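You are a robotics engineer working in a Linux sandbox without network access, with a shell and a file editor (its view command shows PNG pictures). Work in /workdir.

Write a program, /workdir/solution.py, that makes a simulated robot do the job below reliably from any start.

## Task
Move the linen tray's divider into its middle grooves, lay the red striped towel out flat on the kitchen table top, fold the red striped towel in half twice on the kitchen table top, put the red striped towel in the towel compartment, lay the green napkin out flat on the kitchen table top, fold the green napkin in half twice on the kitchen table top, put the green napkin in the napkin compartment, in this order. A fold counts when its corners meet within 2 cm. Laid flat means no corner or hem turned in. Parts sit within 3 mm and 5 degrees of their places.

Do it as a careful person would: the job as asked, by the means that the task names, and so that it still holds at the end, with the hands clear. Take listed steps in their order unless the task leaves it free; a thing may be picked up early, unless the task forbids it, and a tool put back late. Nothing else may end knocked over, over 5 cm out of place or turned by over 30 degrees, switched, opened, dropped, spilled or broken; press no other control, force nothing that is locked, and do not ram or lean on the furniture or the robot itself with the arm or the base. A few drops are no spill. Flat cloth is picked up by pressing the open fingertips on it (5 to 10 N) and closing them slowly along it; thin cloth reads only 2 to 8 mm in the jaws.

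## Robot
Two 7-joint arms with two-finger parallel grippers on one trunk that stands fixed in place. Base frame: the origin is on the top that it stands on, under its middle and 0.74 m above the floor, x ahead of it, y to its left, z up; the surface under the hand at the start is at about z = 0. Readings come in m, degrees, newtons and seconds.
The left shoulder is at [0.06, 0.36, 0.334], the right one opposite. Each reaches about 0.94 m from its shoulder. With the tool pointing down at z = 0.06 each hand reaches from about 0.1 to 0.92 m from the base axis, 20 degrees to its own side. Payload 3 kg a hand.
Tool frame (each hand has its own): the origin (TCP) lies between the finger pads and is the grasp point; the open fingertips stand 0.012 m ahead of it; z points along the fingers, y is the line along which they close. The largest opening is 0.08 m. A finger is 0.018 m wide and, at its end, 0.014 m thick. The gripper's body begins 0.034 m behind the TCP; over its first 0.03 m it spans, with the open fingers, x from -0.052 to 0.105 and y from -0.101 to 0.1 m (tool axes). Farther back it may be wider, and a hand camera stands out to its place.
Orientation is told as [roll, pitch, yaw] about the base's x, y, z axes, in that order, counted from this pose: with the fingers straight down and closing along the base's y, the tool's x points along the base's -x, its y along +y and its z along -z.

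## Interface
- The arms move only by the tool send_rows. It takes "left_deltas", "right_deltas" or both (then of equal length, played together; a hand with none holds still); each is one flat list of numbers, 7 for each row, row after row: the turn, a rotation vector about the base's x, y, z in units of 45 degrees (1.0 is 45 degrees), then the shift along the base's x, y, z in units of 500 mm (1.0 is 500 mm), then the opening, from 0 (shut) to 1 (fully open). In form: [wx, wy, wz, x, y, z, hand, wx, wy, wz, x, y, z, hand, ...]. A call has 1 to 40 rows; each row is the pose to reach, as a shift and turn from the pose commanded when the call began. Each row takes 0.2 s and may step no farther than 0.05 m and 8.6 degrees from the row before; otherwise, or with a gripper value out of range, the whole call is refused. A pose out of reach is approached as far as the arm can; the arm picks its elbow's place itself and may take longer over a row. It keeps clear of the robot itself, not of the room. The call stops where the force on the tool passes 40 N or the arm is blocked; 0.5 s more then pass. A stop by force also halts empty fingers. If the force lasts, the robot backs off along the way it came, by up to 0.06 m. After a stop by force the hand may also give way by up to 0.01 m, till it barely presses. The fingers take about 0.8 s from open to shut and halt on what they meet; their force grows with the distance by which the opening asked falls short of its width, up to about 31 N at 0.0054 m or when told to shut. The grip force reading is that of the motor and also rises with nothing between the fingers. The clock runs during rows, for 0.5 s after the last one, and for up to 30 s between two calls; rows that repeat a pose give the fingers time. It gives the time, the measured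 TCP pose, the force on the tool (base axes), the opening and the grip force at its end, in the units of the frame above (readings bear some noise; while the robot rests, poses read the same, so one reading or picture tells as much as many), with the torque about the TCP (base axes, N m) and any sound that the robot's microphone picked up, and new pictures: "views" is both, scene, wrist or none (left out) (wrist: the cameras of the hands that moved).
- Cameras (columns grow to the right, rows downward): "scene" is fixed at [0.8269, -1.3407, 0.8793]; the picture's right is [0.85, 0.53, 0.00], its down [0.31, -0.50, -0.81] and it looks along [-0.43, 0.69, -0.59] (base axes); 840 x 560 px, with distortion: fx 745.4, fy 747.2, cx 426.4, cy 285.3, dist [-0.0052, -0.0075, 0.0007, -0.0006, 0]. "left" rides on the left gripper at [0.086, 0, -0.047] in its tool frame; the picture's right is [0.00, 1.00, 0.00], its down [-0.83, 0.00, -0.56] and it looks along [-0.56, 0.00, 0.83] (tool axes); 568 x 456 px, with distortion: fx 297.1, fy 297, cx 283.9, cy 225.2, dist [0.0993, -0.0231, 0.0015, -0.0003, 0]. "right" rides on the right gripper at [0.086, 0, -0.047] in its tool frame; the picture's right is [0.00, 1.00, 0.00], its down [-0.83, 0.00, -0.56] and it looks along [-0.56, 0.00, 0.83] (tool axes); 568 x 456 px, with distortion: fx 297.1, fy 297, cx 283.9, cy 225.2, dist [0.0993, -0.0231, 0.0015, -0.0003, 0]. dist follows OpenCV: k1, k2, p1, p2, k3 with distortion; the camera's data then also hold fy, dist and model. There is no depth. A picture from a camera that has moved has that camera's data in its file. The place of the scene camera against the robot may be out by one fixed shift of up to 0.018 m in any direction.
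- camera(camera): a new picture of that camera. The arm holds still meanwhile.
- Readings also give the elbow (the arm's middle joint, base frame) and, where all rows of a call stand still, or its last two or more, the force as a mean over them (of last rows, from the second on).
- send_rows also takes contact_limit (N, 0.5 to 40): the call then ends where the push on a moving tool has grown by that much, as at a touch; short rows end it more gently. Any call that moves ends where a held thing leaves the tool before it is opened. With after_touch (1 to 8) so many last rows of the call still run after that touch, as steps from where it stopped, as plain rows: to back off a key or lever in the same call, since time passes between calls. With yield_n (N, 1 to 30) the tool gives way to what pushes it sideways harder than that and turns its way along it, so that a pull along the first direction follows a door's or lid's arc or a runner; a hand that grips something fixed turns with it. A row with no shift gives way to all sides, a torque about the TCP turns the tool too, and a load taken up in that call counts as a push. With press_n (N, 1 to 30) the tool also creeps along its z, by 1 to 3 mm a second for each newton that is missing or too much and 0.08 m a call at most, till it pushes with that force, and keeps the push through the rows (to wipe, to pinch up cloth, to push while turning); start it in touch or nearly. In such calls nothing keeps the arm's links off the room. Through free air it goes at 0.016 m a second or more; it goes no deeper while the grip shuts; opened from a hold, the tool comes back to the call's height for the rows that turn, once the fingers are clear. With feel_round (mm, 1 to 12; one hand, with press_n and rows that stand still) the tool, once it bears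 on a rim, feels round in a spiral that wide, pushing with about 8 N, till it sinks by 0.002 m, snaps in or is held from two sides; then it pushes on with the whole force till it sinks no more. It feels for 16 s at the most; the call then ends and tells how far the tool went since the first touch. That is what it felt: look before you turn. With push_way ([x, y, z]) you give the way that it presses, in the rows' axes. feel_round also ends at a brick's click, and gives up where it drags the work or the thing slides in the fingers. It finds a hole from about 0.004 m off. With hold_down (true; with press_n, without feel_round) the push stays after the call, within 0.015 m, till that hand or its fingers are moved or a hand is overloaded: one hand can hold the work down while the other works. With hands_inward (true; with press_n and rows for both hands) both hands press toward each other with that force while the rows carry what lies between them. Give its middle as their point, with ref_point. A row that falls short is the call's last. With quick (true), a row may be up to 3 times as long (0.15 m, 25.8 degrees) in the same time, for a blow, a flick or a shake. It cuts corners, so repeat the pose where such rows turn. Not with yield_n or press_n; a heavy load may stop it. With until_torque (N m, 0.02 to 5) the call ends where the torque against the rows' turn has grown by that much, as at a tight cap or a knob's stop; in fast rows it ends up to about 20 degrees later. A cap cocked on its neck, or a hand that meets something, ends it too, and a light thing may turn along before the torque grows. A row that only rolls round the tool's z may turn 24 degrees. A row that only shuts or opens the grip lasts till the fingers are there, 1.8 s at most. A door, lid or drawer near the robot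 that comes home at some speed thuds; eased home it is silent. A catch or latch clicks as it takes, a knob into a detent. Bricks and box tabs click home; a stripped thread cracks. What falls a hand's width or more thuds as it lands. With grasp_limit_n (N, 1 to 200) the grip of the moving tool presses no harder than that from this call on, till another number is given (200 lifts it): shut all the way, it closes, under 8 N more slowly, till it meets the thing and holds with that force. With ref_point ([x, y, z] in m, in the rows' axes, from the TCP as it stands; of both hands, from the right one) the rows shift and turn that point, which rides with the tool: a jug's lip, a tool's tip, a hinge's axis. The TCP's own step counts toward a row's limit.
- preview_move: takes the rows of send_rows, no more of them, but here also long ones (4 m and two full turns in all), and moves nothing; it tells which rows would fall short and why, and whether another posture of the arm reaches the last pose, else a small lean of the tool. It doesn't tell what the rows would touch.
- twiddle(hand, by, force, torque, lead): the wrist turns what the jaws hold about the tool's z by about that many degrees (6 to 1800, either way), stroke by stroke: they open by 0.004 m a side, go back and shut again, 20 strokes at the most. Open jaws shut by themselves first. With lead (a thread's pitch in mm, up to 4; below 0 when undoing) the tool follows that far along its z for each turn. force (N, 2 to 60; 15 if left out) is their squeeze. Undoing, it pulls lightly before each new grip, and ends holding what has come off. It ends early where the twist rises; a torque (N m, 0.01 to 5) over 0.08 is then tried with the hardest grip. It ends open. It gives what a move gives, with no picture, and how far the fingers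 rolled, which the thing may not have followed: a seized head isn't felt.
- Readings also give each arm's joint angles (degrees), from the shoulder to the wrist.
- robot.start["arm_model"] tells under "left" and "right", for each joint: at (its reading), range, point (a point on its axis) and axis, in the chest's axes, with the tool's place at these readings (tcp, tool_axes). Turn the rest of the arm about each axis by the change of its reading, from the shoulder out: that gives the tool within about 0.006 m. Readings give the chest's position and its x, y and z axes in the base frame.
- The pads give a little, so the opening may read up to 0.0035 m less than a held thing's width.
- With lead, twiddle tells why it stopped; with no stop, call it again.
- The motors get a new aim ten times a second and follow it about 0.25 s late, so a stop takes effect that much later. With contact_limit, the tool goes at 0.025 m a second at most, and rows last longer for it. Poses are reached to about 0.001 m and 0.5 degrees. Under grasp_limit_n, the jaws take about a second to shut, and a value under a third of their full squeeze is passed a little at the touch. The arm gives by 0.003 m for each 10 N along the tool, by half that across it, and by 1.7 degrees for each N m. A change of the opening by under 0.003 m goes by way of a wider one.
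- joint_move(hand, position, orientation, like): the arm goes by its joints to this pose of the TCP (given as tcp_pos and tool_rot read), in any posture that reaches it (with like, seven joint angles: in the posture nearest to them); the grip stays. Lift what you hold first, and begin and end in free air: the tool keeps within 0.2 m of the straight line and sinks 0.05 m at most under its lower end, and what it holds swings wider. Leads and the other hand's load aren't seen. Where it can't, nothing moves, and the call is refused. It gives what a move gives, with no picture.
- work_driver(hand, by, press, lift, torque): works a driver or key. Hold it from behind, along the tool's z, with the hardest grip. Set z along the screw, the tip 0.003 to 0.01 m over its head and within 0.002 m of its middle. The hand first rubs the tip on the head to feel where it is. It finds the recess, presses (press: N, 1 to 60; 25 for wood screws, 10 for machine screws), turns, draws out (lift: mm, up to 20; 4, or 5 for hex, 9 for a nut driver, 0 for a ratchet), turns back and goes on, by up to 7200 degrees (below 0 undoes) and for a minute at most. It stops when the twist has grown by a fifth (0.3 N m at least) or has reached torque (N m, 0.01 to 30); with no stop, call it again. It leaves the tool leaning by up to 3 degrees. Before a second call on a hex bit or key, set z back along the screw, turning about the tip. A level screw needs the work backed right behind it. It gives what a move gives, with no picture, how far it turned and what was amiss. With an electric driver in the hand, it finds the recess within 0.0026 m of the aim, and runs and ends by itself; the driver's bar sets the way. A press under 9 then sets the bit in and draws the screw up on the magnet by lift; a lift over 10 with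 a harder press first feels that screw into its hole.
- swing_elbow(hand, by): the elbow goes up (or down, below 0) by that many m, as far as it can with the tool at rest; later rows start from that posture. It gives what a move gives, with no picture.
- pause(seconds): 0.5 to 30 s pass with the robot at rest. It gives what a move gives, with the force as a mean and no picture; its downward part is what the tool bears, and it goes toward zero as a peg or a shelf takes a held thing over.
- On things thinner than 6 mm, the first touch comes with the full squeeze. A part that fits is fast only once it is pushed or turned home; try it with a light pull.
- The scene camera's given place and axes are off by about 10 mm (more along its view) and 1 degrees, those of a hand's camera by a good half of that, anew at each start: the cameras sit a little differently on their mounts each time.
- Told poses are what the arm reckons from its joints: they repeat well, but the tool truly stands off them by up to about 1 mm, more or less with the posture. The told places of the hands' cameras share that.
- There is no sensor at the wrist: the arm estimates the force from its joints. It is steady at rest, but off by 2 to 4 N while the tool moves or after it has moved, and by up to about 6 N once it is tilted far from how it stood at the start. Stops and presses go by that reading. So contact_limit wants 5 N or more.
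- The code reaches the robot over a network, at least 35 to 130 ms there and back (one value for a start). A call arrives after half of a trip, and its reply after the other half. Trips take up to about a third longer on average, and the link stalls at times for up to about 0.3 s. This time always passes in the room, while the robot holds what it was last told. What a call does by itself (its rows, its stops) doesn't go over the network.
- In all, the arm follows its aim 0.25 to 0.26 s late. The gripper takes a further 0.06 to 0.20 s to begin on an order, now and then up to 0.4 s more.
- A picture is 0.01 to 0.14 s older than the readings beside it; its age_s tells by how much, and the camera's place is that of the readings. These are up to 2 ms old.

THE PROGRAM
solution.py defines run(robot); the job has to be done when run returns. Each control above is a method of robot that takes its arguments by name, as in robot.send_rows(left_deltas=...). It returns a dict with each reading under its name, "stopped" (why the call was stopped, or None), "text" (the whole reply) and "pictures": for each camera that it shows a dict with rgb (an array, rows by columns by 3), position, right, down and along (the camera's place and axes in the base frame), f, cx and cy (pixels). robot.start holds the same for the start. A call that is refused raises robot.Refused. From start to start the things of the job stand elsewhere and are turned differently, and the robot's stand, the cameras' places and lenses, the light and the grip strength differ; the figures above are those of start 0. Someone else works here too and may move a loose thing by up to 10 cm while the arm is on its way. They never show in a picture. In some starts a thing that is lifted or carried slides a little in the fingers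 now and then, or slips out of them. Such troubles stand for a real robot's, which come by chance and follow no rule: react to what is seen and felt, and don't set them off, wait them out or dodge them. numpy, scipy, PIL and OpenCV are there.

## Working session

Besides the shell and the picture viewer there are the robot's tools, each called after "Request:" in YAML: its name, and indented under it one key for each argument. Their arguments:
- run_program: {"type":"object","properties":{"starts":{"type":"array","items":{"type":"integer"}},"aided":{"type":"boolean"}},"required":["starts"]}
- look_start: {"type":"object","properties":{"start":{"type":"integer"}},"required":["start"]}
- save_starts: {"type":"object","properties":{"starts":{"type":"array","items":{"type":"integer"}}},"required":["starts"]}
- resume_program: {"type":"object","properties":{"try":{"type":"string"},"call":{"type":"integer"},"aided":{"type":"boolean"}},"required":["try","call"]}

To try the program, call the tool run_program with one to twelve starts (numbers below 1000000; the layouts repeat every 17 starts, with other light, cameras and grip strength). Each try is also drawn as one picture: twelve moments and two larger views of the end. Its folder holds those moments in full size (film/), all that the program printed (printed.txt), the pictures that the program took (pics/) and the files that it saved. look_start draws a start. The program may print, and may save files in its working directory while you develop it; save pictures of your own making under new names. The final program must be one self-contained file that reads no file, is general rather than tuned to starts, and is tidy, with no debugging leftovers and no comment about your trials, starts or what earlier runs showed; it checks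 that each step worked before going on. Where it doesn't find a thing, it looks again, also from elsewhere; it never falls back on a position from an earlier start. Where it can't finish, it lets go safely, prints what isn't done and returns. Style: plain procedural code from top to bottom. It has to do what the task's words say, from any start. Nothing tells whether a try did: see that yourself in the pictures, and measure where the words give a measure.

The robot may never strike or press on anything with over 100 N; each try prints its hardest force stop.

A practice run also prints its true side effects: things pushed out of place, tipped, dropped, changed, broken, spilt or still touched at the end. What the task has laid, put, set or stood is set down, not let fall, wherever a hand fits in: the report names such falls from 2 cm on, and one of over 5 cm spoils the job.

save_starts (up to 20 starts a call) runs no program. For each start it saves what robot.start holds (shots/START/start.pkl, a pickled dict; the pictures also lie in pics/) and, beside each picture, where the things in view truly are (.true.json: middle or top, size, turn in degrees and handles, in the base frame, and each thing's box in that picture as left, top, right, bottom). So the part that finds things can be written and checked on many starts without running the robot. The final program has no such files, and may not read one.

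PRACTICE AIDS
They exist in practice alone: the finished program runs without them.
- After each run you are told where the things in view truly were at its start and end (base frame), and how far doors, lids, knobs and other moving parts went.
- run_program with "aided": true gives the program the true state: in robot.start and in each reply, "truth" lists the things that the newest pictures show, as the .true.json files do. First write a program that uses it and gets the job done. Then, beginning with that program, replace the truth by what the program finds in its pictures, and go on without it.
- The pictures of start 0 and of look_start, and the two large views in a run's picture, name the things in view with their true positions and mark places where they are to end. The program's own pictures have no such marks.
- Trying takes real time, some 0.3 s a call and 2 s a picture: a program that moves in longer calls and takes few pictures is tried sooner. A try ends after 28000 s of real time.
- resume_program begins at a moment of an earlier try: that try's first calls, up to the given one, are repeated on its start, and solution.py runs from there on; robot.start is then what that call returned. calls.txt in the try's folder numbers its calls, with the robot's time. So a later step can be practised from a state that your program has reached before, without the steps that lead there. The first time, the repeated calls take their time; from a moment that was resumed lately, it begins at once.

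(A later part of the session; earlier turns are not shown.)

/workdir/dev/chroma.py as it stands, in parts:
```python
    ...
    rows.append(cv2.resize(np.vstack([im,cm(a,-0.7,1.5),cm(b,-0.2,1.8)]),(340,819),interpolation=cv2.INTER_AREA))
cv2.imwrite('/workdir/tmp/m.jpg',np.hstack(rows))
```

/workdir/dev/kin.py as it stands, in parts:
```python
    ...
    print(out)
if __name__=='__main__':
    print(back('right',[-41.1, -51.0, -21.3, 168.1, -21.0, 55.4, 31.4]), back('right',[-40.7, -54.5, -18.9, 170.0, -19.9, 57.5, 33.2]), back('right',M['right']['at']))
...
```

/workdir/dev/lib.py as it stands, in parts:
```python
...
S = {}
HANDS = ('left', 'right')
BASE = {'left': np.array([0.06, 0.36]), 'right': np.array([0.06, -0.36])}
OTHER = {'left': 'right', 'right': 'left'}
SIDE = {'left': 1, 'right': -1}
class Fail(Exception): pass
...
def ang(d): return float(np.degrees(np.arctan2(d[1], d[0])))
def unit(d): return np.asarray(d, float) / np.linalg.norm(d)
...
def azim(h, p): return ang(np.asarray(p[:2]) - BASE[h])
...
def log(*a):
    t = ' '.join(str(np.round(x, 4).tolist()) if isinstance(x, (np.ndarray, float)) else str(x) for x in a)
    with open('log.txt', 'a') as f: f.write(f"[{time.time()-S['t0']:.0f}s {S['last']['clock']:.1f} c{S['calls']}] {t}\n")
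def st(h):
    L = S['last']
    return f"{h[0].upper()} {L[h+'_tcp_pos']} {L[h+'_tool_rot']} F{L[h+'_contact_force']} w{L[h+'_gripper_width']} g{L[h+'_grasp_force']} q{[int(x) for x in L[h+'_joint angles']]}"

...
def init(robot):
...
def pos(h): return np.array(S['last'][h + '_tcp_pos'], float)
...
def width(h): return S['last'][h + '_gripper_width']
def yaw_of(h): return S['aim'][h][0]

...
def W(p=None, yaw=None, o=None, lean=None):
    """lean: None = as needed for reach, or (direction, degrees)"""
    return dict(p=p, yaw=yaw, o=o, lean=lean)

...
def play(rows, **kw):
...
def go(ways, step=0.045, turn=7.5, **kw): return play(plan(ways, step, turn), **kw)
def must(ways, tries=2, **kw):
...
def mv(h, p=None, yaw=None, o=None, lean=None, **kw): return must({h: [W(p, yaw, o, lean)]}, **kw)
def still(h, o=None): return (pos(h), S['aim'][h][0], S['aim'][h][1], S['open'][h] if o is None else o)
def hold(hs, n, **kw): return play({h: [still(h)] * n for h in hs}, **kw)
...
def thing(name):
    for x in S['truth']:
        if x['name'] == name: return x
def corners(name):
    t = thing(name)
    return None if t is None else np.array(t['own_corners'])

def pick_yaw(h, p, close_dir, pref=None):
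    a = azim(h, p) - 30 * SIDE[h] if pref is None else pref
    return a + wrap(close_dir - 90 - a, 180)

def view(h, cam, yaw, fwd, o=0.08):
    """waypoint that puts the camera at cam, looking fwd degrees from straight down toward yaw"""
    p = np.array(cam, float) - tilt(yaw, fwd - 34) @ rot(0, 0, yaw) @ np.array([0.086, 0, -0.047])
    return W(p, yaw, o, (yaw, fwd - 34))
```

```bash
cd /workdir/dev; cat > see.py <<'EOF'

RES = 0.001
TABLE = dict(x0=-0.2, x1=0.598, y0=-0.89, y1=0.526)

def frame(pic): return np.array([pic['right'], pic['down'], pic['along']], float)
def lens(pic): return np.array([[pic['f'], 0, pic['cx']], [0, pic.get('fy', pic['f']), pic['cy']], [0, 0, 1.0]]), np.array(pic.get('dist', np.zeros(5)), float)

def pixels(pic, P):
    q = (np.asarray(P, float) - pic['position']) @ frame(pic).T
    z = np.maximum(q[..., 2], 1e-3)
    x, y = q[..., 0] / z, q[..., 1] / z
    K, (k1, k2, p1, p2, k3) = lens(pic)
    r2 = x * x + y * y
    s = 1 + r2 * (k1 + r2 * (k2 + r2 * k3))
    u = K[0, 0] * (x * s + 2 * p1 * x * y + p2 * (r2 + 2 * x * x)) + K[0, 2]
    v = K[1, 1] * (y * s + p1 * (r2 + 2 * y * y) + 2 * p2 * x * y) + K[1, 2]
    return np.stack([np.where(r2 < 2.2, u, -99), np.where(r2 < 2.2, v, -99)], -1)

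def rays(pic, uv):
    K, d = lens(pic)
    n = cv2.undistortPoints(np.asarray(uv, float).reshape(-1, 1, 2), K, d).reshape(-1, 2)
    return np.c_[n, np.ones(len(n))] @ frame(pic)

def on_plane(pic, uv, z=0.0):
    d = rays(pic, uv)
    return pic['position'] + d * ((z - pic['position'][2]) / d[:, 2])[:, None]

def redness(rgb):
    im = cv2.GaussianBlur(rgb.astype(np.float32), (0, 0), 0.8) + 3
    return np.log(im[..., 0] / im[..., 1])

def overhead(pic, box, z=0.001, res=RES):
    """picture redrawn on the plane z: rows along x, columns along y"""
    x, y = np.meshgrid(np.arange(box[0], box[1], res), np.arange(box[2], box[3], res), indexing='ij')
    uv = pixels(pic, np.stack([x, y, np.full_like(x, z)], -1)).astype(np.float32)
    h, w = pic['rgb'].shape[:2]
    seen = (uv[..., 0] > 1) & (uv[..., 0] < w - 2) & (uv[..., 1] > 1) & (uv[..., 1] < h - 2)
    return cv2.remap(pic['rgb'], uv, None, cv2.INTER_LINEAR), seen, x, y

def disc(r): return cv2.getStructuringElement(cv2.MORPH_ELLIPSE, (2 * r + 1, 2 * r + 1))
def morph(m, op, r): return cv2.morphologyEx(m.astype(np.uint8), op, disc(r)) > 0

def wood_level(a, ok):
    v = a[ok & (a > 0.2) & (a < 0.85)]
    hist, edges = np.histogram(v, 65, (0.2, 0.85))
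    return edges[np.argmax(np.convolve(hist, np.ones(7), 'same'))] + 0.005

def cloth_mask(pic, kind, box, z=0.001):
    rgb, seen, x, y = overhead(pic, box, z)
    table = (x < TABLE['x1'] - 0.004) & (y < TABLE['y1'] - 0.004) & (y > TABLE['y0'] + 0.004)
    a = redness(rgb); light = cv2.GaussianBlur(rgb.astype(np.float32), (0, 0), 0.8)
    wood = wood_level(a, seen & table)
    lit = seen & (light.max(2) > 14)
    if kind == 'napkin':
        m = morph(lit & (a < wood - 0.45) & (light[..., 1] > 1.15 * light[..., 2]) & (light[..., 1] > 0.95 * light[..., 0]), cv2.MORPH_OPEN, 2)
    else:
        red = morph(lit & (a > wood + 0.33), cv2.MORPH_OPEN, 2)
        white = lit & table & (a < wood - 0.14) & (a > wood - 0.55) & (light[..., 0] > 50) & morph(red, cv2.MORPH_DILATE, 16)
        m = red | morph(white, cv2.MORPH_OPEN, 1)
    m = morph(m, cv2.MORPH_CLOSE, 4)
    return m, seen, rgb, wood

def outline(m, box):
    cs = cv2.findContours(m.astype(np.uint8), cv2.RETR_EXTERNAL, cv2.CHAIN_APPROX_NONE)[0]
    if not cs: return None
    c = max(cs, key=cv2.contourArea)[:, 0, ::-1]
    return c * RES + [box[0], box[2]]
EOF
cat > off.py <<'EOF'
import sys, pickle, glob, numpy as np, cv2
exec(open('/workdir/dev/lib.py').read()); exec(open('/workdir/dev/see.py').read())
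def load(f):
    d = pickle.load(open(f, 'rb'))
    if d['pic']['rgb'] is None: d['pic']['rgb'] = np.ascontiguousarray(cv2.imdecode(d['png'], 1)[:, :, ::-1])
    return d
def tru(d, kind):
    for t in d['truth'] or []:
        if kind in t['name'] and 'own_corners' in t: return t
def sheet(ims, out, cols, labels=None, W=None):
    ims = [np.ascontiguousarray(i) for i in ims]
    if W: ims = [cv2.resize(i, (W, int(i.shape[0] * W / i.shape[1])), interpolation=cv2.INTER_AREA if W < i.shape[1] else cv2.INTER_CUBIC) for i in ims]
    for i, l in zip(ims, labels or []): cv2.putText(i, l, (4, 14), 0, 0.45, (0, 255, 255), 1)
    H = max(i.shape[0] for i in ims); Wd = max(i.shape[1] for i in ims)
    ims = [np.pad(i, ((0, H - i.shape[0] + 2), (0, Wd - i.shape[1] + 2), (0, 0))) for i in ims]
    while len(ims) % cols: ims.append(ims[0] * 0)
    cv2.imwrite(out, np.vstack([np.hstack(ims[r:r + cols]) for r in range(0, len(ims), cols)])[:, :, ::-1], [cv2.IMWRITE_JPEG_QUALITY, 90])
def lab(f): return f.split('/')[-2].split('start')[-1] + ' ' + f.split('/')[-1][:-4]
if __name__ == '__main__':
    mode, cols, Wd = sys.argv[1], int(sys.argv[2]), int(sys.argv[3]); fs = sys.argv[4:]; ims = []
    for f in fs:
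        d = load(f)
        if mode == 'raw': ims.append(d['pic']['rgb']); continue
        box = (0.1, 0.7, -0.02, 0.6)
        rgb = overhead(d['pic'], box)[0]
        for kind in ('towel', 'napkin'):
            t = tru(d, kind)
            if t and t['centre'][1] > -0.1:
                if mode == 'seg':
                    c = outline(cloth_mask(d['pic'], kind, box)[0], box)
                    if c is not None: cv2.polylines(rgb, [np.round((c - [box[0], box[2]]) / RES).astype(np.int32)[:, ::-1]], True, (0, 255, 255), 1)
                for k, p in enumerate(t['own_corners']):
                    q = (int((p[1] - box[2]) / RES), int((p[0] - box[0]) / RES)); cv2.circle(rgb, q, 4, (0, 80, 255) if p[2] < 0.02 else (255, 0, 255), 2)
        ims.append(rgb)
    sheet(ims, '/workdir/tmp/m.jpg', cols, [lab(f) for f in fs], Wd)
EOF
cd /workdir; python3 dev/off.py seg 4 400 runs/004_start{14,7,1,3}/s00{3,6}*.pkl 2>&1 | tail -3; ls runs/004_start{1,3,4,8,10}/*.pkl | wc -l
```

```text
25
```

```bash
cd /workdir; python3 dev/off.py seg 4 400 $(ls runs/004_start*/s00{3,6}*.pkl | head -12)
```

```text
(no output)
```

View /workdir/tmp/m.jpg

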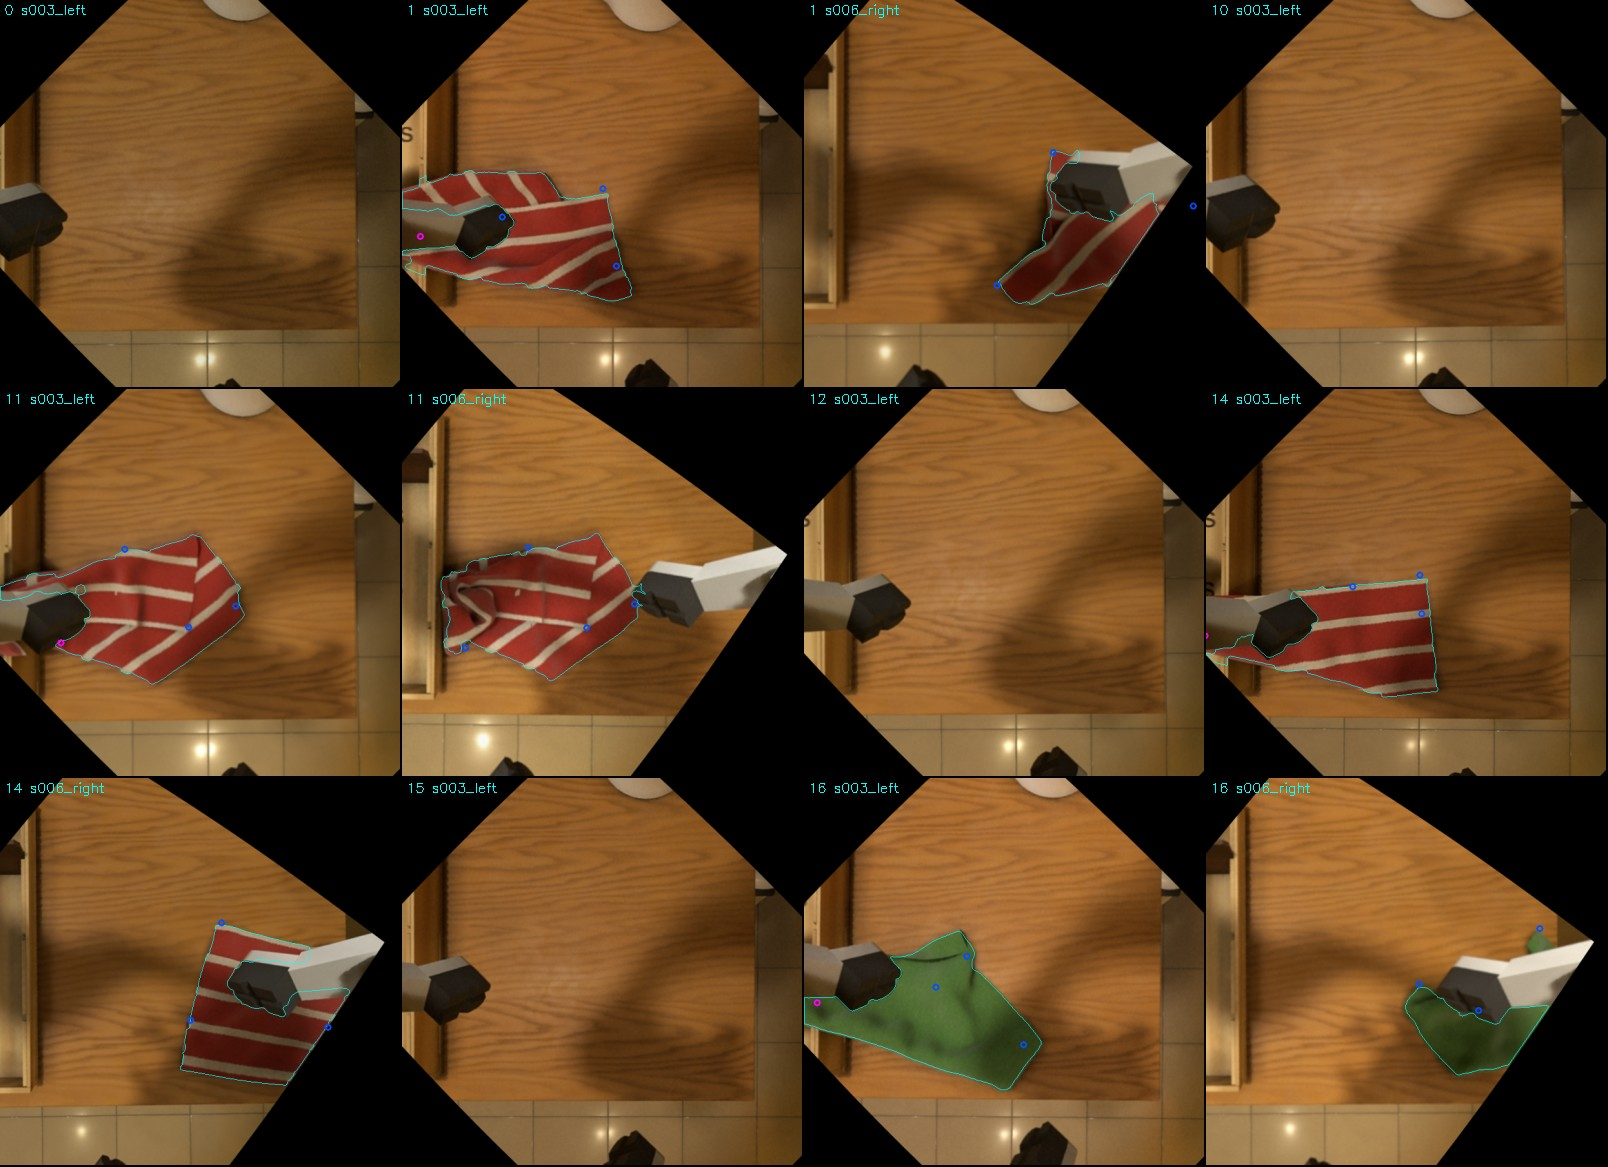

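```bash
cd /workdir/dev; cat > e4.py <<'EOF'

NAMES = {'towel': 'red striped towel', 'napkin': 'green napkin'}
SIZE = {'towel': (0.42, 0.29), 'napkin': (0.315, 0.315)}
PARK = {'left': (0.40, 0.70, 0.33), 'right': (0.42, -0.42, 0.33)}
BOX = (0.1, 0.7, -0.02, 0.6)

def pinch(spots, o, force=8, n=6, z=0.021, tag=''):
    must({h: [W((*p, 0.06), yaw, o), W((*p, z))] for h, (p, yaw) in spots.items()}, step=0.03)
    ok = {}
    for h in spots:
        r = play({h: [still(h, x) for x in [o] * 4 + list(np.linspace(o, 0, n + 1))[1:] + [0, 0]]}, press_n=force)
        log('pressed', st(h))
        if r['stopped']:
            r = play({h: [still(h, 0)] * 3})
        else: play({h: [still(h, 0)]})
        log('shut', st(h))
    go({h: [W(pos(h) + [0, 0, 0.04])] for h in spots}, step=0.02)
    for h in spots:
        ok[h] = width(h) > 0.0006
        log('PINCH', tag, 'o', o, 'f', force, 'ok' if ok[h] else 'MISS', 'w', width(h), 'g', S['last'][h + '_grasp_force'])
    return ok

def tip_pinch(h, kind, k, u, pref=None):
    for t in range(5):
        v = 'ABC'[(S['seed'] + S['pn']) % 3]; S['pn'] += 1
        c = corners(NAMES[kind])[k]
        d, o, turn = {'A': (0.042, 0.03, 0), 'B': (0.04, 0.025, 90), 'C': (0.014, 0.036, 0)}[v]
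        p = c[:2] + d * u
        yaw = pick_yaw(h, p, ang(u) + turn, pref)
        mv(h, (*p, 0.11), yaw, o); snap(h, 'hover' + v)
        ok = pinch({h: (p, yaw)}, o, tag=v + ' ' + kind)[h]
        snap(h, 'after' + v)
        if ok: return
    raise Fail('pinch')

def heap_pinch(kind):
    h = 'right'
    for t in range(4):
        c = np.array(thing(NAMES[kind])['centre'])
        must({h: [view(h, (max(c[0], 0.25), c[1], 0.38), -30, 0)]}); snap(h, 'heap')
        th = thing(NAMES[kind]); p = np.array(th['centre'][:2])
        d = p - BASE[h]; p = BASE[h] + unit(d) * max(np.linalg.norm(d), 0.36)
        yaw = azim(h, p) + 30 * t
        must({h: [W((*p, 0.15), yaw, 0.05), W((*p, th['top_z'] + 0.015))]})
        go({h: [W((*p, 0.011))]}, contact_limit=6); log('touch', st(h))
        r = play({h: [still(h, x) for x in [0.05] * 2 + list(np.linspace(0.05, 0, 7))[1:] + [0, 0]]}, press_n=7); log('pressed', st(h))
        play({h: [still(h, 0)] * (3 if r['stopped'] else 1)})
        go({h: [W((*p, 0.12))]}); log('HEAP', kind, st(h))
        if width(h) > 0.0006: return
    raise Fail('heap')

def divider():
    h = 'right'
    mv(h, (0.243, -0.097, 0.17), 90, 0.04); snap(h, 'div0')
    mv(h, (0.243, -0.097, 0.068), step=0.03); play({h: [still(h, 0)]}); log('div grip', st(h))
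    go({h: [W((0.243, -0.097, 0.135))]}, step=0.015); log('div up', st(h))
    mv(h, (0.353, -0.097, 0.135), step=0.03); snap(h, 'div1')
    r = go({h: [W((0.353, -0.097, 0.066))]}, contact_limit=6); log('div down', st(h))
    play({h: [still(h, 0.04)]})
    mv(h, (0.353, -0.097, 0.2)); snap(h, 'div2'); log('DIV', thing('tray divider'))

def survey():
    L = [((0.42, 0.33, 0.40), -45, 0), ((0.42, 0.20, 0.26), 45, 20), ((0.45, 0.42, 0.22), -135, 30)]
    R = [((0.40, -0.50, 0.42), -30, 0), ((0.42, -0.52, 0.28), 60, 25), ((0.45, -0.35, 0.25), -90, 30)]
    for a, b in zip(L, R):
        must({'left': [view('left', *a)], 'right': [view('right', *b)]}); snap('left', 'cal'); snap('right', 'cal')
    must({'left': [W(PARK['left'], -90)], 'right': [view('right', (0.353, -0.12, 0.40), 90, 0)]}); snap('right', 'tray')

HANG = {'right': (0.45, 0.33, 0.58), 'left': (0.45, 0.14, 0.58)}
def side_view(h): return view(h, (0.45, 0.78, 0.40) if h == 'left' else (0.45, -0.28, 0.40), -90 * SIDE[h], 59)

def unfold(kind):
    name = NAMES[kind]; diag = np.hypot(*SIZE[kind])
    heap_pinch(kind)
    p = pos('right'); out = BASE['right'] + max(0.42, np.linalg.norm(p[:2] - BASE['right'])) * unit(p[:2] - BASE['right'])
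    go({'left': [side_view('left')]})
    must({'right': [W((*out, 0.25)), W((0.42, -0.62, 0.58), 0), W((0.52, -0.25, 0.6), 30), W(HANG['right'], 60)]})
    h = 'right'
    for rnd in range(4):
        t = OTHER[h]; s = SIDE[h]
        hold([h], 10); snap(t, 'side'); C = corners(name); k = int(np.argmin(C[:, 2])); Lh = pos(h)[2] - C[k, 2]
        log('HANG', h, 'Lh', Lh, 'diag', diag, C, st(h))
        y0 = 0.38 if h == 'right' else 0.12
        zt = max(Lh - 0.25, 0.12); run = (Lh - 0.04 - zt)
        ln = (80, 45) if h == 'right' else (-90, 30)
        must({h: [W((0.45, y0, Lh + 0.02)), W((0.45, y0 + s * 0.15, Lh - 0.04)), W((0.45, y0 + s * (0.15 + run * 1.15), zt), lean=ln)]}, step=0.03)
        must({t: [view(t, (0.45, 0.42, 0.30), -90, 20) if t == 'left' else view(t, (0.42, 0.10, 0.30), 70, 25)]})
        snap(t, 'top'); C = corners(name); log('TRAIL', k, C, st(h))
        u = unit(pos(h)[:2] - C[k, :2])
        done = Lh > diag - 0.06
        if done and kind == 'napkin':
            c = outline(cloth_mask(S['pic'], kind, BOX)[0], BOX)
            i = np.argmin(c @ u); tip = c[i]
            near = c[np.abs(np.linalg.norm(c - tip, axis=1) - 0.075) < 0.002]
            n = np.array([-u[1], u[0]]); q = near[np.argmax(np.abs((near - tip) @ n))]
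            e = unit(q - tip); inw = np.array([-e[1], e[0]]); inw *= np.sign(inw @ u)
            for _ in range(3):
                p = q + 0.03 * inw; yaw = pick_yaw(t, p, ang(inw)); mv(t, (*p, 0.11), yaw, 0.03)
                if pinch({t: (p, yaw)}, 0.03, tag='hem')[t]: break
            else: raise Fail('hem')
        else: tip_pinch(t, kind, k, u)
        if done: break
        a, b = pos(t), pos(h)
        must({t: [W((0.45, 0.24 - s * 0.10, 0.30))], h: [W((0.45, 0.24 + s * 0.12, 0.10), lean=ln)]})
        play({h: [still(h, 0.06)] * 2})
        must({t: [W(None), W(HANG[t], -45 if t == 'left' else 60)], h: [W(pos(h) + [0, s * 0.12, 0.08], lean=ln), side_view(h)]})
        h = t
    else: raise Fail('no corner')
    C = corners(name); kc = int(np.argmin(np.linalg.norm(C - pos(h), axis=1))) if C is not None else None
    kc = (k + 2) % 4
    span = Lh - 0.04 if kind == 'towel' else Lh - 0.075
    yl = 0.53; yr = yl - span
    Y = {'left': yl, 'right': yr}
    yw = {x: pick_yaw(x, (0.5, Y[x]), 90, pref=-0 if x == 'left' else 0) for x in HANDS}
    def both(x, z, **kw): return {hh: W((x, Y[hh], z), yw[hh], **kw) for hh in HANDS}
    def path(*ws): return {hh: [w[hh] for w in ws] for hh in HANDS}
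    must({t: [W(pos(t) + [0, 0, 0.12])], h: [W(None)]})
    must(path(both(0.48, 0.33), both(0.66, 0.30), both(0.66, 0.08)), step=0.035); log('edge', st('left'), st('right'))
    hold(HANDS, 3)
    must(path(both(0.33, 0.06)), step=0.025); log('diag laid', st('left'), st('right'))
    play({t: [still(t, 0.06)] * 2})
    must({t: [W(pos(t) + [0.02, 0, 0.14]), view(t, (0.50, 0.55, 0.36), -90, 25) if t == 'left' else view(t, (0.45, 0.05, 0.36), 70, 25)]})
    snap(t, 'diag'); C = corners(name); log('DIAG', h, kc, C)
    cand = [(kc + 1) % 4, (kc + 3) % 4]
    kd = max(cand, key=lambda j: np.linalg.norm(C[j, :2] - C[kc, :2]) if kind == 'towel' else C[j, 0])
    e = unit(C[kc, :2] - C[kd, :2]); n = np.array([-e[1], e[0]]); n *= -np.sign(n[0])
    tip_pinch(t, kind, kd, unit(e + n))
    span = min(np.linalg.norm(pos(t)[:2] - pos(h)[:2]) + 0.005, SIZE[kind][0] - 0.02); log('span', span)
    Y = {'left': 0.30 + span / 2, 'right': 0.30 - span / 2}
    yw = {x: yaw_of(x) for x in HANDS}; yw[h] = -90 * SIDE[h] + 45 * SIDE[h]; yw[t] = pick_yaw(t, (0.5, Y[t]), 45 * SIDE[h], pref=yaw_of(t))
    must({x: [W(pos(x) + [0.03 * (x == h), 0, 0.1])] for x in HANDS})
    must(path(both(0.48, 0.36), both(0.66, 0.35), both(0.66, 0.08)), step=0.035); log('edge', st('left'), st('right'))
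    hold(HANDS, 3); snap('scene', 'hang')
    must(path(both(0.55, 0.05), both(0.32, 0.04), both(0.295, 0.02)), step=0.025); log('laid', st('left'), st('right'))
    snap('left', 'held'); snap('right', 'held')
    play({x: [still(x, 0.03)] * 2 for x in HANDS})
    must({x: [W(pos(x) + [0, 0, 0.03]), W(pos(x) + [0.06, 0, 0.16], o=0.08)] for x in HANDS})
    must({'right': [W((0.42, -0.15, 0.25))], 'left': [view('left', (0.43, 0.33, 0.42), 0, 0)]})
    snap('left', 'flat'); log('FLAT', thing(name))

_snap = snap
def snap(cam, name=''):
    S['pic'] = _snap(cam, name); return S['pic']

def run(robot):
    init(robot)
    S['seed'] = int(abs(robot.start['right_tcp_pos'][0]) * 10000); S['pn'] = 0
    kind = 'napkin' if S['seed'] % 2 else 'towel'
    try:
        log('kind', kind)
        survey()
        divider()
        snap('scene')
        if thing(NAMES[kind]) is None: S['truth'] = robot.start['truth']
        unfold(kind)
    except Exception:
        log(traceback.format_exc())
EOF
cat lib.py see.py e4.py > ../solution.py; python3 -m py_compile ../solution.py
```

```text
(no output)
```

Request:
run_program:
  starts: [0,1,2,3,4,5,6,7,8,9,10,11]
  aided: true

```text
start 0: the program ran to its end; ended at 180 s after 103 calls; force stops 0; side effects: red towel is still touched; picture: runs/005_start0/film.png
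truly, at the start (base frame, m): tray divider middle [0.243, -0.097, 0.045], turned 90.0 degrees; red striped towel middle [0.242, -0.696, 0.016], its own corners [[0.243, -0.768, 0.003], [0.321, -0.677, 0.001], [0.282, -0.594, 0.01], [0.106, -0.653, 0.002]], 27% lying open; towel compartment top [0.457, -0.097, 0.006], turned 90.0 degrees; green napkin middle [0.517, -0.743, 0.021], its own corners [[0.494, -0.744, 0.001], [0.532, -0.615, 0.001], [0.465, -0.693, 0.001], [0.52, -0.891, 0.002]], 24% lying open; napkin compartment top [0.249, -0.097, 0.006], turned 90.0 degrees; linen tray middle [0.353, -0.097, 0.028], turned 90.0 degrees
truly, at the end (base frame, m): tray divider middle [0.356, -0.126, 0.045], turned 91.0 degrees; red striped towel middle [0.384, 0.377, 0.015], its own corners [[0.586, 0.33, 0.001], [0.326, 0.162, 0.001], [0.326, 0.371, 0.001], [0.325, 0.535, 0.083]], 48% lying open; kitchen table top top [0.198, -0.182, 0.0], turned 90.0 degrees; towel compartment top [0.459, -0.125, 0.006], turned 91.0 degrees; green napkin middle [0.517, -0.743, 0.021], its own corners [[0.494, -0.744, 0.001], [0.532, -0.615, 0.001], [0.465, -0.693, 0.001], [0.52, -0.891, 0.002]], 24% lying open; napkin compartment top [0.251, -0.127, 0.006], turned 91.0 degrees

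start 1: the program ran to its end; ended at 155 s after 92 calls; force stops 1, the hardest at 50 N; side effects: none; picture: runs/005_start1/film.png
truly, at the start (base frame, m): tray divider middle [0.243, -0.097, 0.045], turned 90.0 degrees; red striped towel middle [0.225, -0.643, 0.02], its own corners [[0.232, -0.697, 0.001], [0.302, -0.623, 0.001], [0.263, -0.549, 0.004], [0.102, -0.661, 0.001]], 26% lying open; towel compartment top [0.457, -0.097, 0.006], turned 90.0 degrees; green napkin middle [0.451, -0.733, 0.02], its own corners [[0.429, -0.718, 0.001], [0.467, -0.613, 0.001], [0.404, -0.693, 0.011], [0.468, -0.877, 0.001]], 18% lying open; napkin compartment top [0.249, -0.097, 0.006], turned 90.0 degrees; linen tray middle [0.353, -0.097, 0.028], turned 90.0 degrees
truly, at the end (base frame, m): tray divider middle [0.352, -0.097, 0.045], turned 90.0 degrees; red striped towel middle [0.454, 0.136, 0.019], its own corners [[0.555, 0.092, 0.001], [0.37, 0.261, 0.001], [0.546, 0.145, 0.001], [0.495, 0.211, 0.002]], 23% lying open; kitchen table top top [0.198, -0.182, 0.0], turned 90.0 degrees; towel compartment top [0.456, -0.097, 0.006], turned 90.0 degrees; green napkin middle [0.451, -0.733, 0.02], its own corners [[0.429, -0.718, 0.001], [0.467, -0.613, 0.001], [0.404, -0.693, 0.011], [0.468, -0.877, 0.001]], 18% lying open; linen tray middle [0.352, -0.097, 0.028], turned 90.0 degrees

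start 2: the program ran to its end; ended at 89 s after 57 calls; force stops 6, the hardest at 62 N; side effects: red towel is still touched; picture: runs/005_start2/film.png
truly, at the start (base frame, m): tray divider middle [0.243, -0.097, 0.045], turned 90.0 degrees; red striped towel middle [0.224, -0.733, 0.021], its own corners [[0.272, -0.824, 0.003], [0.265, -0.71, 0.002], [0.262, -0.61, 0.001], [0.102, -0.802, 0.001]], 27% lying open; kitchen table top top [0.198, -0.182, 0.0], turned 90.0 degrees; towel compartment top [0.457, -0.097, 0.006], turned 90.0 degrees; green napkin middle [0.517, -0.711, 0.022], its own corners [[0.496, -0.722, 0.003], [0.533, -0.599, 0.001], [0.48, -0.676, 0.001], [0.491, -0.859, 0.002]], 24% lying open; napkin compartment top [0.249, -0.097, 0.006], turned 90.0 degrees; linen tray middle [0.353, -0.097, 0.028], turned 90.0 degrees
truly, at the end (base frame, m): tray divider middle [0.352, -0.097, 0.045], turned 90.0 degrees; red striped towel middle [0.443, 0.22, 0.093], its own corners [[0.453, 0.35, 0.224], [0.347, 0.308, 0.033], [0.527, 0.189, 0.001], [0.493, 0.297, 0.001]], 17% lying open; kitchen table top top [0.198, -0.182, 0.0], turned 90.0 degrees; towel compartment top [0.456, -0.097, 0.006], turned 90.0 degrees; green napkin middle [0.517, -0.711, 0.022], its own corners [[0.496, -0.722, 0.003], [0.533, -0.599, 0.001], [0.48, -0.676, 0.001], [0.491, -0.859, 0.002]], 24% lying open; napkin compartment top [0.248, -0.097, 0.006], turned 90.0 degrees; linen tray middle [0.352, -0.097, 0.028], turned 90.0 degrees

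start 3: the program ran to its end; ended at 166 s after 94 calls; force stops 2, the hardest at 40 N; side effects: green napkin is still touched; picture: runs/005_start3/film.png
truly, at the start (base frame, m): tray divider middle [0.243, -0.097, 0.045], turned 90.0 degrees; red striped towel middle [0.198, -0.708, 0.018], its own corners [[0.206, -0.763, 0.001], [0.273, -0.662, 0.001], [0.196, -0.601, 0.001], [0.033, -0.769, 0.002]], 30% lying open; towel compartment top [0.457, -0.097, 0.006], turned 90.0 degrees; green napkin middle [0.507, -0.746, 0.018], its own corners [[0.48, -0.727, 0.001], [0.501, -0.607, 0.001], [0.464, -0.699, 0.024], [0.555, -0.888, 0.003]], 21% lying open; napkin compartment top [0.249, -0.097, 0.006], turned 90.0 degrees; linen tray middle [0.353, -0.097, 0.028], turned 90.0 degrees
truly, at the end (base frame, m): tray divider middle [0.352, -0.094, 0.069], turned 90.0 degrees; red striped towel middle [0.198, -0.708, 0.018], its own corners [[0.206, -0.763, 0.001], [0.273, -0.662, 0.001], [0.196, -0.601, 0.001], [0.033, -0.769, 0.002]], 30% lying open; towel compartment top [0.456, -0.097, 0.006], turned 90.0 degrees; green napkin middle [0.362, 0.347, 0.008], its own corners [[0.523, 0.375, 0.001], [0.322, 0.132, 0.005], [0.453, 0.296, 0.009], [0.321, 0.534, 0.058]], 49% lying open; napkin compartment top [0.248, -0.098, 0.006], turned 90.0 degrees

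start 4: the program ran to its end; ended at 150 s after 77 calls; force stops 0; side effects: red towel is still touched; picture: runs/005_start4/film.png
truly, at the start (base frame, m): tray divider middle [0.243, -0.097, 0.045], turned 90.0 degrees; red striped towel middle [0.161, -0.679, 0.021], its own corners [[0.186, -0.796, 0.011], [0.218, -0.662, 0.001], [0.224, -0.55, 0.001], [0.007, -0.657, 0.001]], 27% lying open; towel compartment top [0.457, -0.097, 0.006], turned 90.0 degrees; green napkin middle [0.46, -0.648, 0.025], its own corners [[0.423, -0.663, 0.001], [0.419, -0.552, 0.001], [0.415, -0.633, 0.049], [0.516, -0.65, 0.001]], 17% lying open; napkin compartment top [0.249, -0.097, 0.006], turned 90.0 degrees; linen tray middle [0.353, -0.097, 0.028], turned 90.0 degrees
truly, at the end (base frame, m): tray divider middle [0.353, -0.098, 0.069], turned 90.0 degrees; red striped towel middle [0.467, 0.159, 0.086], its own corners [[0.401, 0.013, 0.062], [0.483, 0.083, 0.284], [0.351, 0.214, 0.005], [0.483, 0.374, 0.008]], 29% lying open; kitchen table top top [0.198, -0.182, 0.0], turned 90.0 degrees; towel compartment top [0.456, -0.098, 0.006], turned 90.0 degrees; green napkin middle [0.46, -0.648, 0.025], its own corners [[0.423, -0.663, 0.001], [0.419, -0.552, 0.001], [0.415, -0.633, 0.049], [0.516, -0.65, 0.001]], 17% lying open; napkin compartment top [0.248, -0.098, 0.006], turned 90.0 degrees; linen tray middle [0.352, -0.098, 0.028], turned 90.0 degrees

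start 5: the program ran to its end; ended at 140 s after 84 calls; force stops 11, the hardest at 51 N; side effects: red towel is still touched; picture: runs/005_start5/film.png
truly, at the start (base frame, m): tray divider middle [0.243, -0.097, 0.045], turned 90.0 degrees; red striped towel middle [0.226, -0.686, 0.02], its own corners [[0.218, -0.763, 0.001], [0.294, -0.673, 0.002], [0.276, -0.601, 0.001], [0.064, -0.698, 0.001]], 28% lying open; green napkin middle [0.497, -0.721, 0.023], its own corners [[0.471, -0.701, 0.001], [0.52, -0.604, 0.001], [0.446, -0.659, 0.001], [0.486, -0.852, 0.001]], 20% lying open; linen tray middle [0.353, -0.097, 0.028], turned 90.0 degrees
truly, at the end (base frame, m): tray divider middle [0.354, -0.098, 0.045], turned 90.0 degrees; red striped towel middle [0.472, 0.171, 0.044], its own corners [[0.514, 0.273, 0.011], [0.398, 0.266, 0.001], [0.405, 0.219, 0.001], [0.421, 0.177, 0.001]], 21% lying open; towel compartment top [0.457, -0.098, 0.006], turned 90.0 degrees; green napkin middle [0.497, -0.721, 0.023], its own corners [[0.471, -0.701, 0.001], [0.52, -0.604, 0.001], [0.446, -0.659, 0.001], [0.486, -0.852, 0.001]], 20% lying open; napkin compartment top [0.249, -0.099, 0.006], turned 90.0 degrees; linen tray middle [0.353, -0.098, 0.028], turned 90.0 degrees

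start 6: the program ran to its end; ended at 78 s after 48 calls; force stops 4, the hardest at 40 N; side effects: green napkin is still touched; picture: runs/005_start6/film.png
truly, at the start (base frame, m): tray divider middle [0.243, -0.097, 0.045], turned 90.0 degrees; red striped towel middle [0.222, -0.716, 0.016], its own corners [[0.248, -0.799, 0.001], [0.307, -0.679, 0.001], [0.227, -0.609, 0.007], [0.049, -0.738, 0.003]], 30% lying open; towel compartment top [0.457, -0.097, 0.006], turned 90.0 degrees; green napkin middle [0.451, -0.733, 0.02], its own corners [[0.429, -0.718, 0.001], [0.467, -0.613, 0.001], [0.404, -0.693, 0.011], [0.468, -0.877, 0.001]], 18% lying open; napkin compartment top [0.249, -0.097, 0.006], turned 90.0 degrees; linen tray middle [0.353, -0.097, 0.028], turned 90.0 degrees
truly, at the end (base frame, m): tray divider middle [0.352, -0.097, 0.045], turned 90.0 degrees; red striped towel middle [0.222, -0.716, 0.016], its own corners [[0.248, -0.799, 0.001], [0.307, -0.679, 0.001], [0.227, -0.609, 0.007], [0.049, -0.738, 0.003]], 30% lying open; towel compartment top [0.457, -0.097, 0.006], turned 90.0 degrees; green napkin middle [0.457, 0.194, 0.045], its own corners [[0.448, 0.271, 0.001], [0.412, 0.273, 0.005], [0.455, 0.087, 0.041], [0.502, 0.272, 0.005]], 16% lying open; napkin compartment top [0.249, -0.098, 0.006], turned 90.0 degrees; linen tray middle [0.353, -0.097, 0.028], turned 90.0 degrees

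start 7: the program ran to its end; ended at 148 s after 73 calls; force stops 2, the hardest at 40 N; side effects: green napkin is still touched; picture: runs/005_start7/film.png
truly, at the start (base frame, m): tray divider middle [0.243, -0.097, 0.045], turned 90.0 degrees; red striped towel middle [0.181, -0.701, 0.018], its own corners [[0.2, -0.785, 0.004], [0.24, -0.661, 0.001], [0.173, -0.59, 0.003], [0.014, -0.75, 0.001]], 30% lying open; towel compartment top [0.457, -0.097, 0.006], turned 90.0 degrees; green napkin middle [0.481, -0.708, 0.024], its own corners [[0.439, -0.716, 0.001], [0.438, -0.601, 0.001], [0.449, -0.694, 0.057], [0.508, -0.817, 0.001]], 17% lying open; napkin compartment top [0.249, -0.097, 0.006], turned 90.0 degrees; linen tray middle [0.353, -0.097, 0.028], turned 90.0 degrees
truly, at the end (base frame, m): tray divider middle [0.352, -0.097, 0.045], turned 90.0 degrees; red striped towel middle [0.181, -0.701, 0.018], its own corners [[0.2, -0.785, 0.004], [0.24, -0.661, 0.001], [0.173, -0.59, 0.003], [0.014, -0.75, 0.001]], 30% lying open; towel compartment top [0.456, -0.097, 0.006], turned 90.0 degrees; green napkin middle [0.368, 0.347, 0.007], its own corners [[0.337, 0.534, 0.053], [0.553, 0.387, 0.001], [0.374, 0.119, 0.001], [0.364, 0.291, 0.002]], 63% lying open; napkin compartment top [0.248, -0.097, 0.006], turned 90.0 degrees

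start 8: the program ran to its end; ended at 82 s after 48 calls; force stops 5, the hardest at 47 N; side effects: green napkin is still touched; picture: runs/005_start8/film.png
truly, at the start (base frame, m): tray divider middle [0.243, -0.097, 0.045], turned 90.0 degrees; red striped towel middle [0.178, -0.674, 0.016], its own corners [[0.197, -0.75, 0.001], [0.277, -0.643, 0.001], [0.192, -0.558, 0.015], [0.015, -0.692, 0.001]], 32% lying open; towel compartment top [0.457, -0.097, 0.006], turned 90.0 degrees; green napkin middle [0.502, -0.695, 0.024], its own corners [[0.468, -0.682, 0.001], [0.519, -0.575, 0.001], [0.452, -0.665, 0.035], [0.508, -0.843, 0.001]], 19% lying open; napkin compartment top [0.249, -0.097, 0.006], turned 90.0 degrees; linen tray middle [0.353, -0.097, 0.028], turned 90.0 degrees
truly, at the end (base frame, m): tray divider middle [0.353, -0.097, 0.045], turned 90.0 degrees; red striped towel middle [0.178, -0.674, 0.016], its own corners [[0.197, -0.75, 0.001], [0.277, -0.643, 0.001], [0.192, -0.558, 0.015], [0.015, -0.692, 0.001]], 32% lying open; kitchen table top top [0.198, -0.182, 0.0], turned 90.0 degrees; towel compartment top [0.457, -0.097, 0.006], turned 90.0 degrees; green napkin middle [0.467, 0.191, 0.052], its own corners [[0.458, 0.255, 0.003], [0.425, 0.237, 0.001], [0.427, 0.137, 0.058], [0.517, 0.26, 0.001]], 14% lying open; napkin compartment top [0.249, -0.097, 0.006], turned 90.0 degrees; linen tray middle [0.353, -0.097, 0.028], turned 90.0 degrees

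start 9: the program ran to its end; ended at 53 s after 34 calls; force stops 0; side effects: none; picture: runs/005_start9/film.png
truly, at the start (base frame, m): tray divider middle [0.243, -0.097, 0.045], turned 90.0 degrees; red striped towel middle [0.22, -0.716, 0.021], its own corners [[0.228, -0.819, 0.008], [0.294, -0.709, 0.002], [0.269, -0.61, 0.006], [0.09, -0.738, 0.001]], 26% lying open; towel compartment top [0.457, -0.097, 0.006], turned 90.0 degrees; green napkin middle [0.486, -0.739, 0.02], its own corners [[0.449, -0.729, 0.001], [0.48, -0.606, 0.001], [0.431, -0.697, 0.022], [0.529, -0.884, 0.001]], 18% lying open; napkin compartment top [0.249, -0.097, 0.006], turned 90.0 degrees; linen tray middle [0.353, -0.097, 0.028], turned 90.0 degrees
truly, at the end (base frame, m): tray divider middle [0.354, -0.097, 0.045], turned 90.0 degrees; red striped towel middle [0.34, -0.653, 0.025], its own corners [[0.42, -0.685, 0.003], [0.339, -0.577, 0.001], [0.286, -0.626, 0.001], [0.345, -0.624, 0.001]], 21% lying open; kitchen table top top [0.198, -0.182, 0.0], turned 90.0 degrees; towel compartment top [0.457, -0.097, 0.006], turned 90.0 degrees; green napkin middle [0.486, -0.739, 0.02], its own corners [[0.449, -0.729, 0.001], [0.48, -0.606, 0.001], [0.431, -0.697, 0.022], [0.529, -0.884, 0.001]], 18% lying open; napkin compartment top [0.249, -0.097, 0.006], turned 90.0 degrees

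start 10: the program ran to its end; ended at 173 s after 93 calls; force stops 0; side effects: none; picture: runs/005_start10/film.png
truly, at the start (base frame, m): tray divider middle [0.243, -0.097, 0.045], turned 90.0 degrees; red striped towel middle [0.195, -0.642, 0.02], its own corners [[0.23, -0.735, 0.008], [0.247, -0.613, 0.001], [0.199, -0.528, 0.002], [0.029, -0.683, 0.002]], 30% lying open; towel compartment top [0.457, -0.097, 0.006], turned 90.0 degrees; green napkin middle [0.489, -0.682, 0.028], its own corners [[0.454, -0.665, 0.001], [0.514, -0.572, 0.001], [0.465, -0.617, 0.025], [0.543, -0.79, 0.006]], 17% lying open; napkin compartment top [0.249, -0.097, 0.006], turned 90.0 degrees; linen tray middle [0.353, -0.097, 0.028], turned 90.0 degrees
truly, at the end (base frame, m): tray divider middle [0.322, -0.116, 0.045], turned 91.0 degrees; red striped towel middle [0.379, 0.248, 0.008], its own corners [[0.347, 0.205, 0.004], [0.303, 0.498, 0.015], [0.275, 0.092, 0.001], [0.579, 0.104, 0.012]], 50% lying open; kitchen table top top [0.198, -0.182, 0.0], turned 90.0 degrees; towel compartment top [0.426, -0.114, 0.006], turned 91.0 degrees; green napkin middle [0.489, -0.682, 0.028], its own corners [[0.454, -0.665, 0.001], [0.514, -0.572, 0.001], [0.465, -0.617, 0.025], [0.543, -0.79, 0.006]], 17% lying open; napkin compartment top [0.218, -0.119, 0.006], turned 91.0 degrees; linen tray middle [0.322, -0.117, 0.028], turned 91.0 degrees

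start 11: the program ran to its end; ended at 252 s after 147 calls; force stops 0; side effects: red towel is still touched; picture: runs/005_start11/film.png
truly, at the start (base frame, m): tray divider middle [0.243, -0.097, 0.045], turned 90.0 degrees; red striped towel middle [0.253, -0.695, 0.019], its own corners [[0.273, -0.785, 0.011], [0.331, -0.656, 0.001], [0.264, -0.584, 0.001], [0.13, -0.721, 0.015]], 28% lying open; towel compartment top [0.457, -0.097, 0.006], turned 90.0 degrees; green napkin middle [0.451, -0.733, 0.02], its own corners [[0.429, -0.718, 0.001], [0.467, -0.613, 0.001], [0.404, -0.693, 0.011], [0.468, -0.877, 0.001]], 18% lying open; napkin compartment top [0.249, -0.097, 0.006], turned 90.0 degrees; linen tray middle [0.353, -0.097, 0.028], turned 90.0 degrees
truly, at the end (base frame, m): tray divider middle [0.352, -0.101, 0.045], turned 90.0 degrees; red striped towel middle [0.415, 0.327, 0.009], its own corners [[0.604, 0.288, 0.001], [0.37, 0.079, 0.001], [0.555, 0.38, 0.001], [0.33, 0.564, 0.039]], 57% lying open; kitchen table top top [0.198, -0.182, 0.0], turned 90.0 degrees; towel compartment top [0.456, -0.102, 0.006], turned 90.0 degrees; green napkin middle [0.451, -0.733, 0.02], its own corners [[0.429, -0.718, 0.001], [0.467, -0.613, 0.001], [0.404, -0.693, 0.011], [0.468, -0.877, 0.001]], 18% lying open; napkin compartment top [0.248, -0.102, 0.006], turned 90.0 degrees; linen tray middle [0.352, -0.102, 0.028], turned 90.0 degrees
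```

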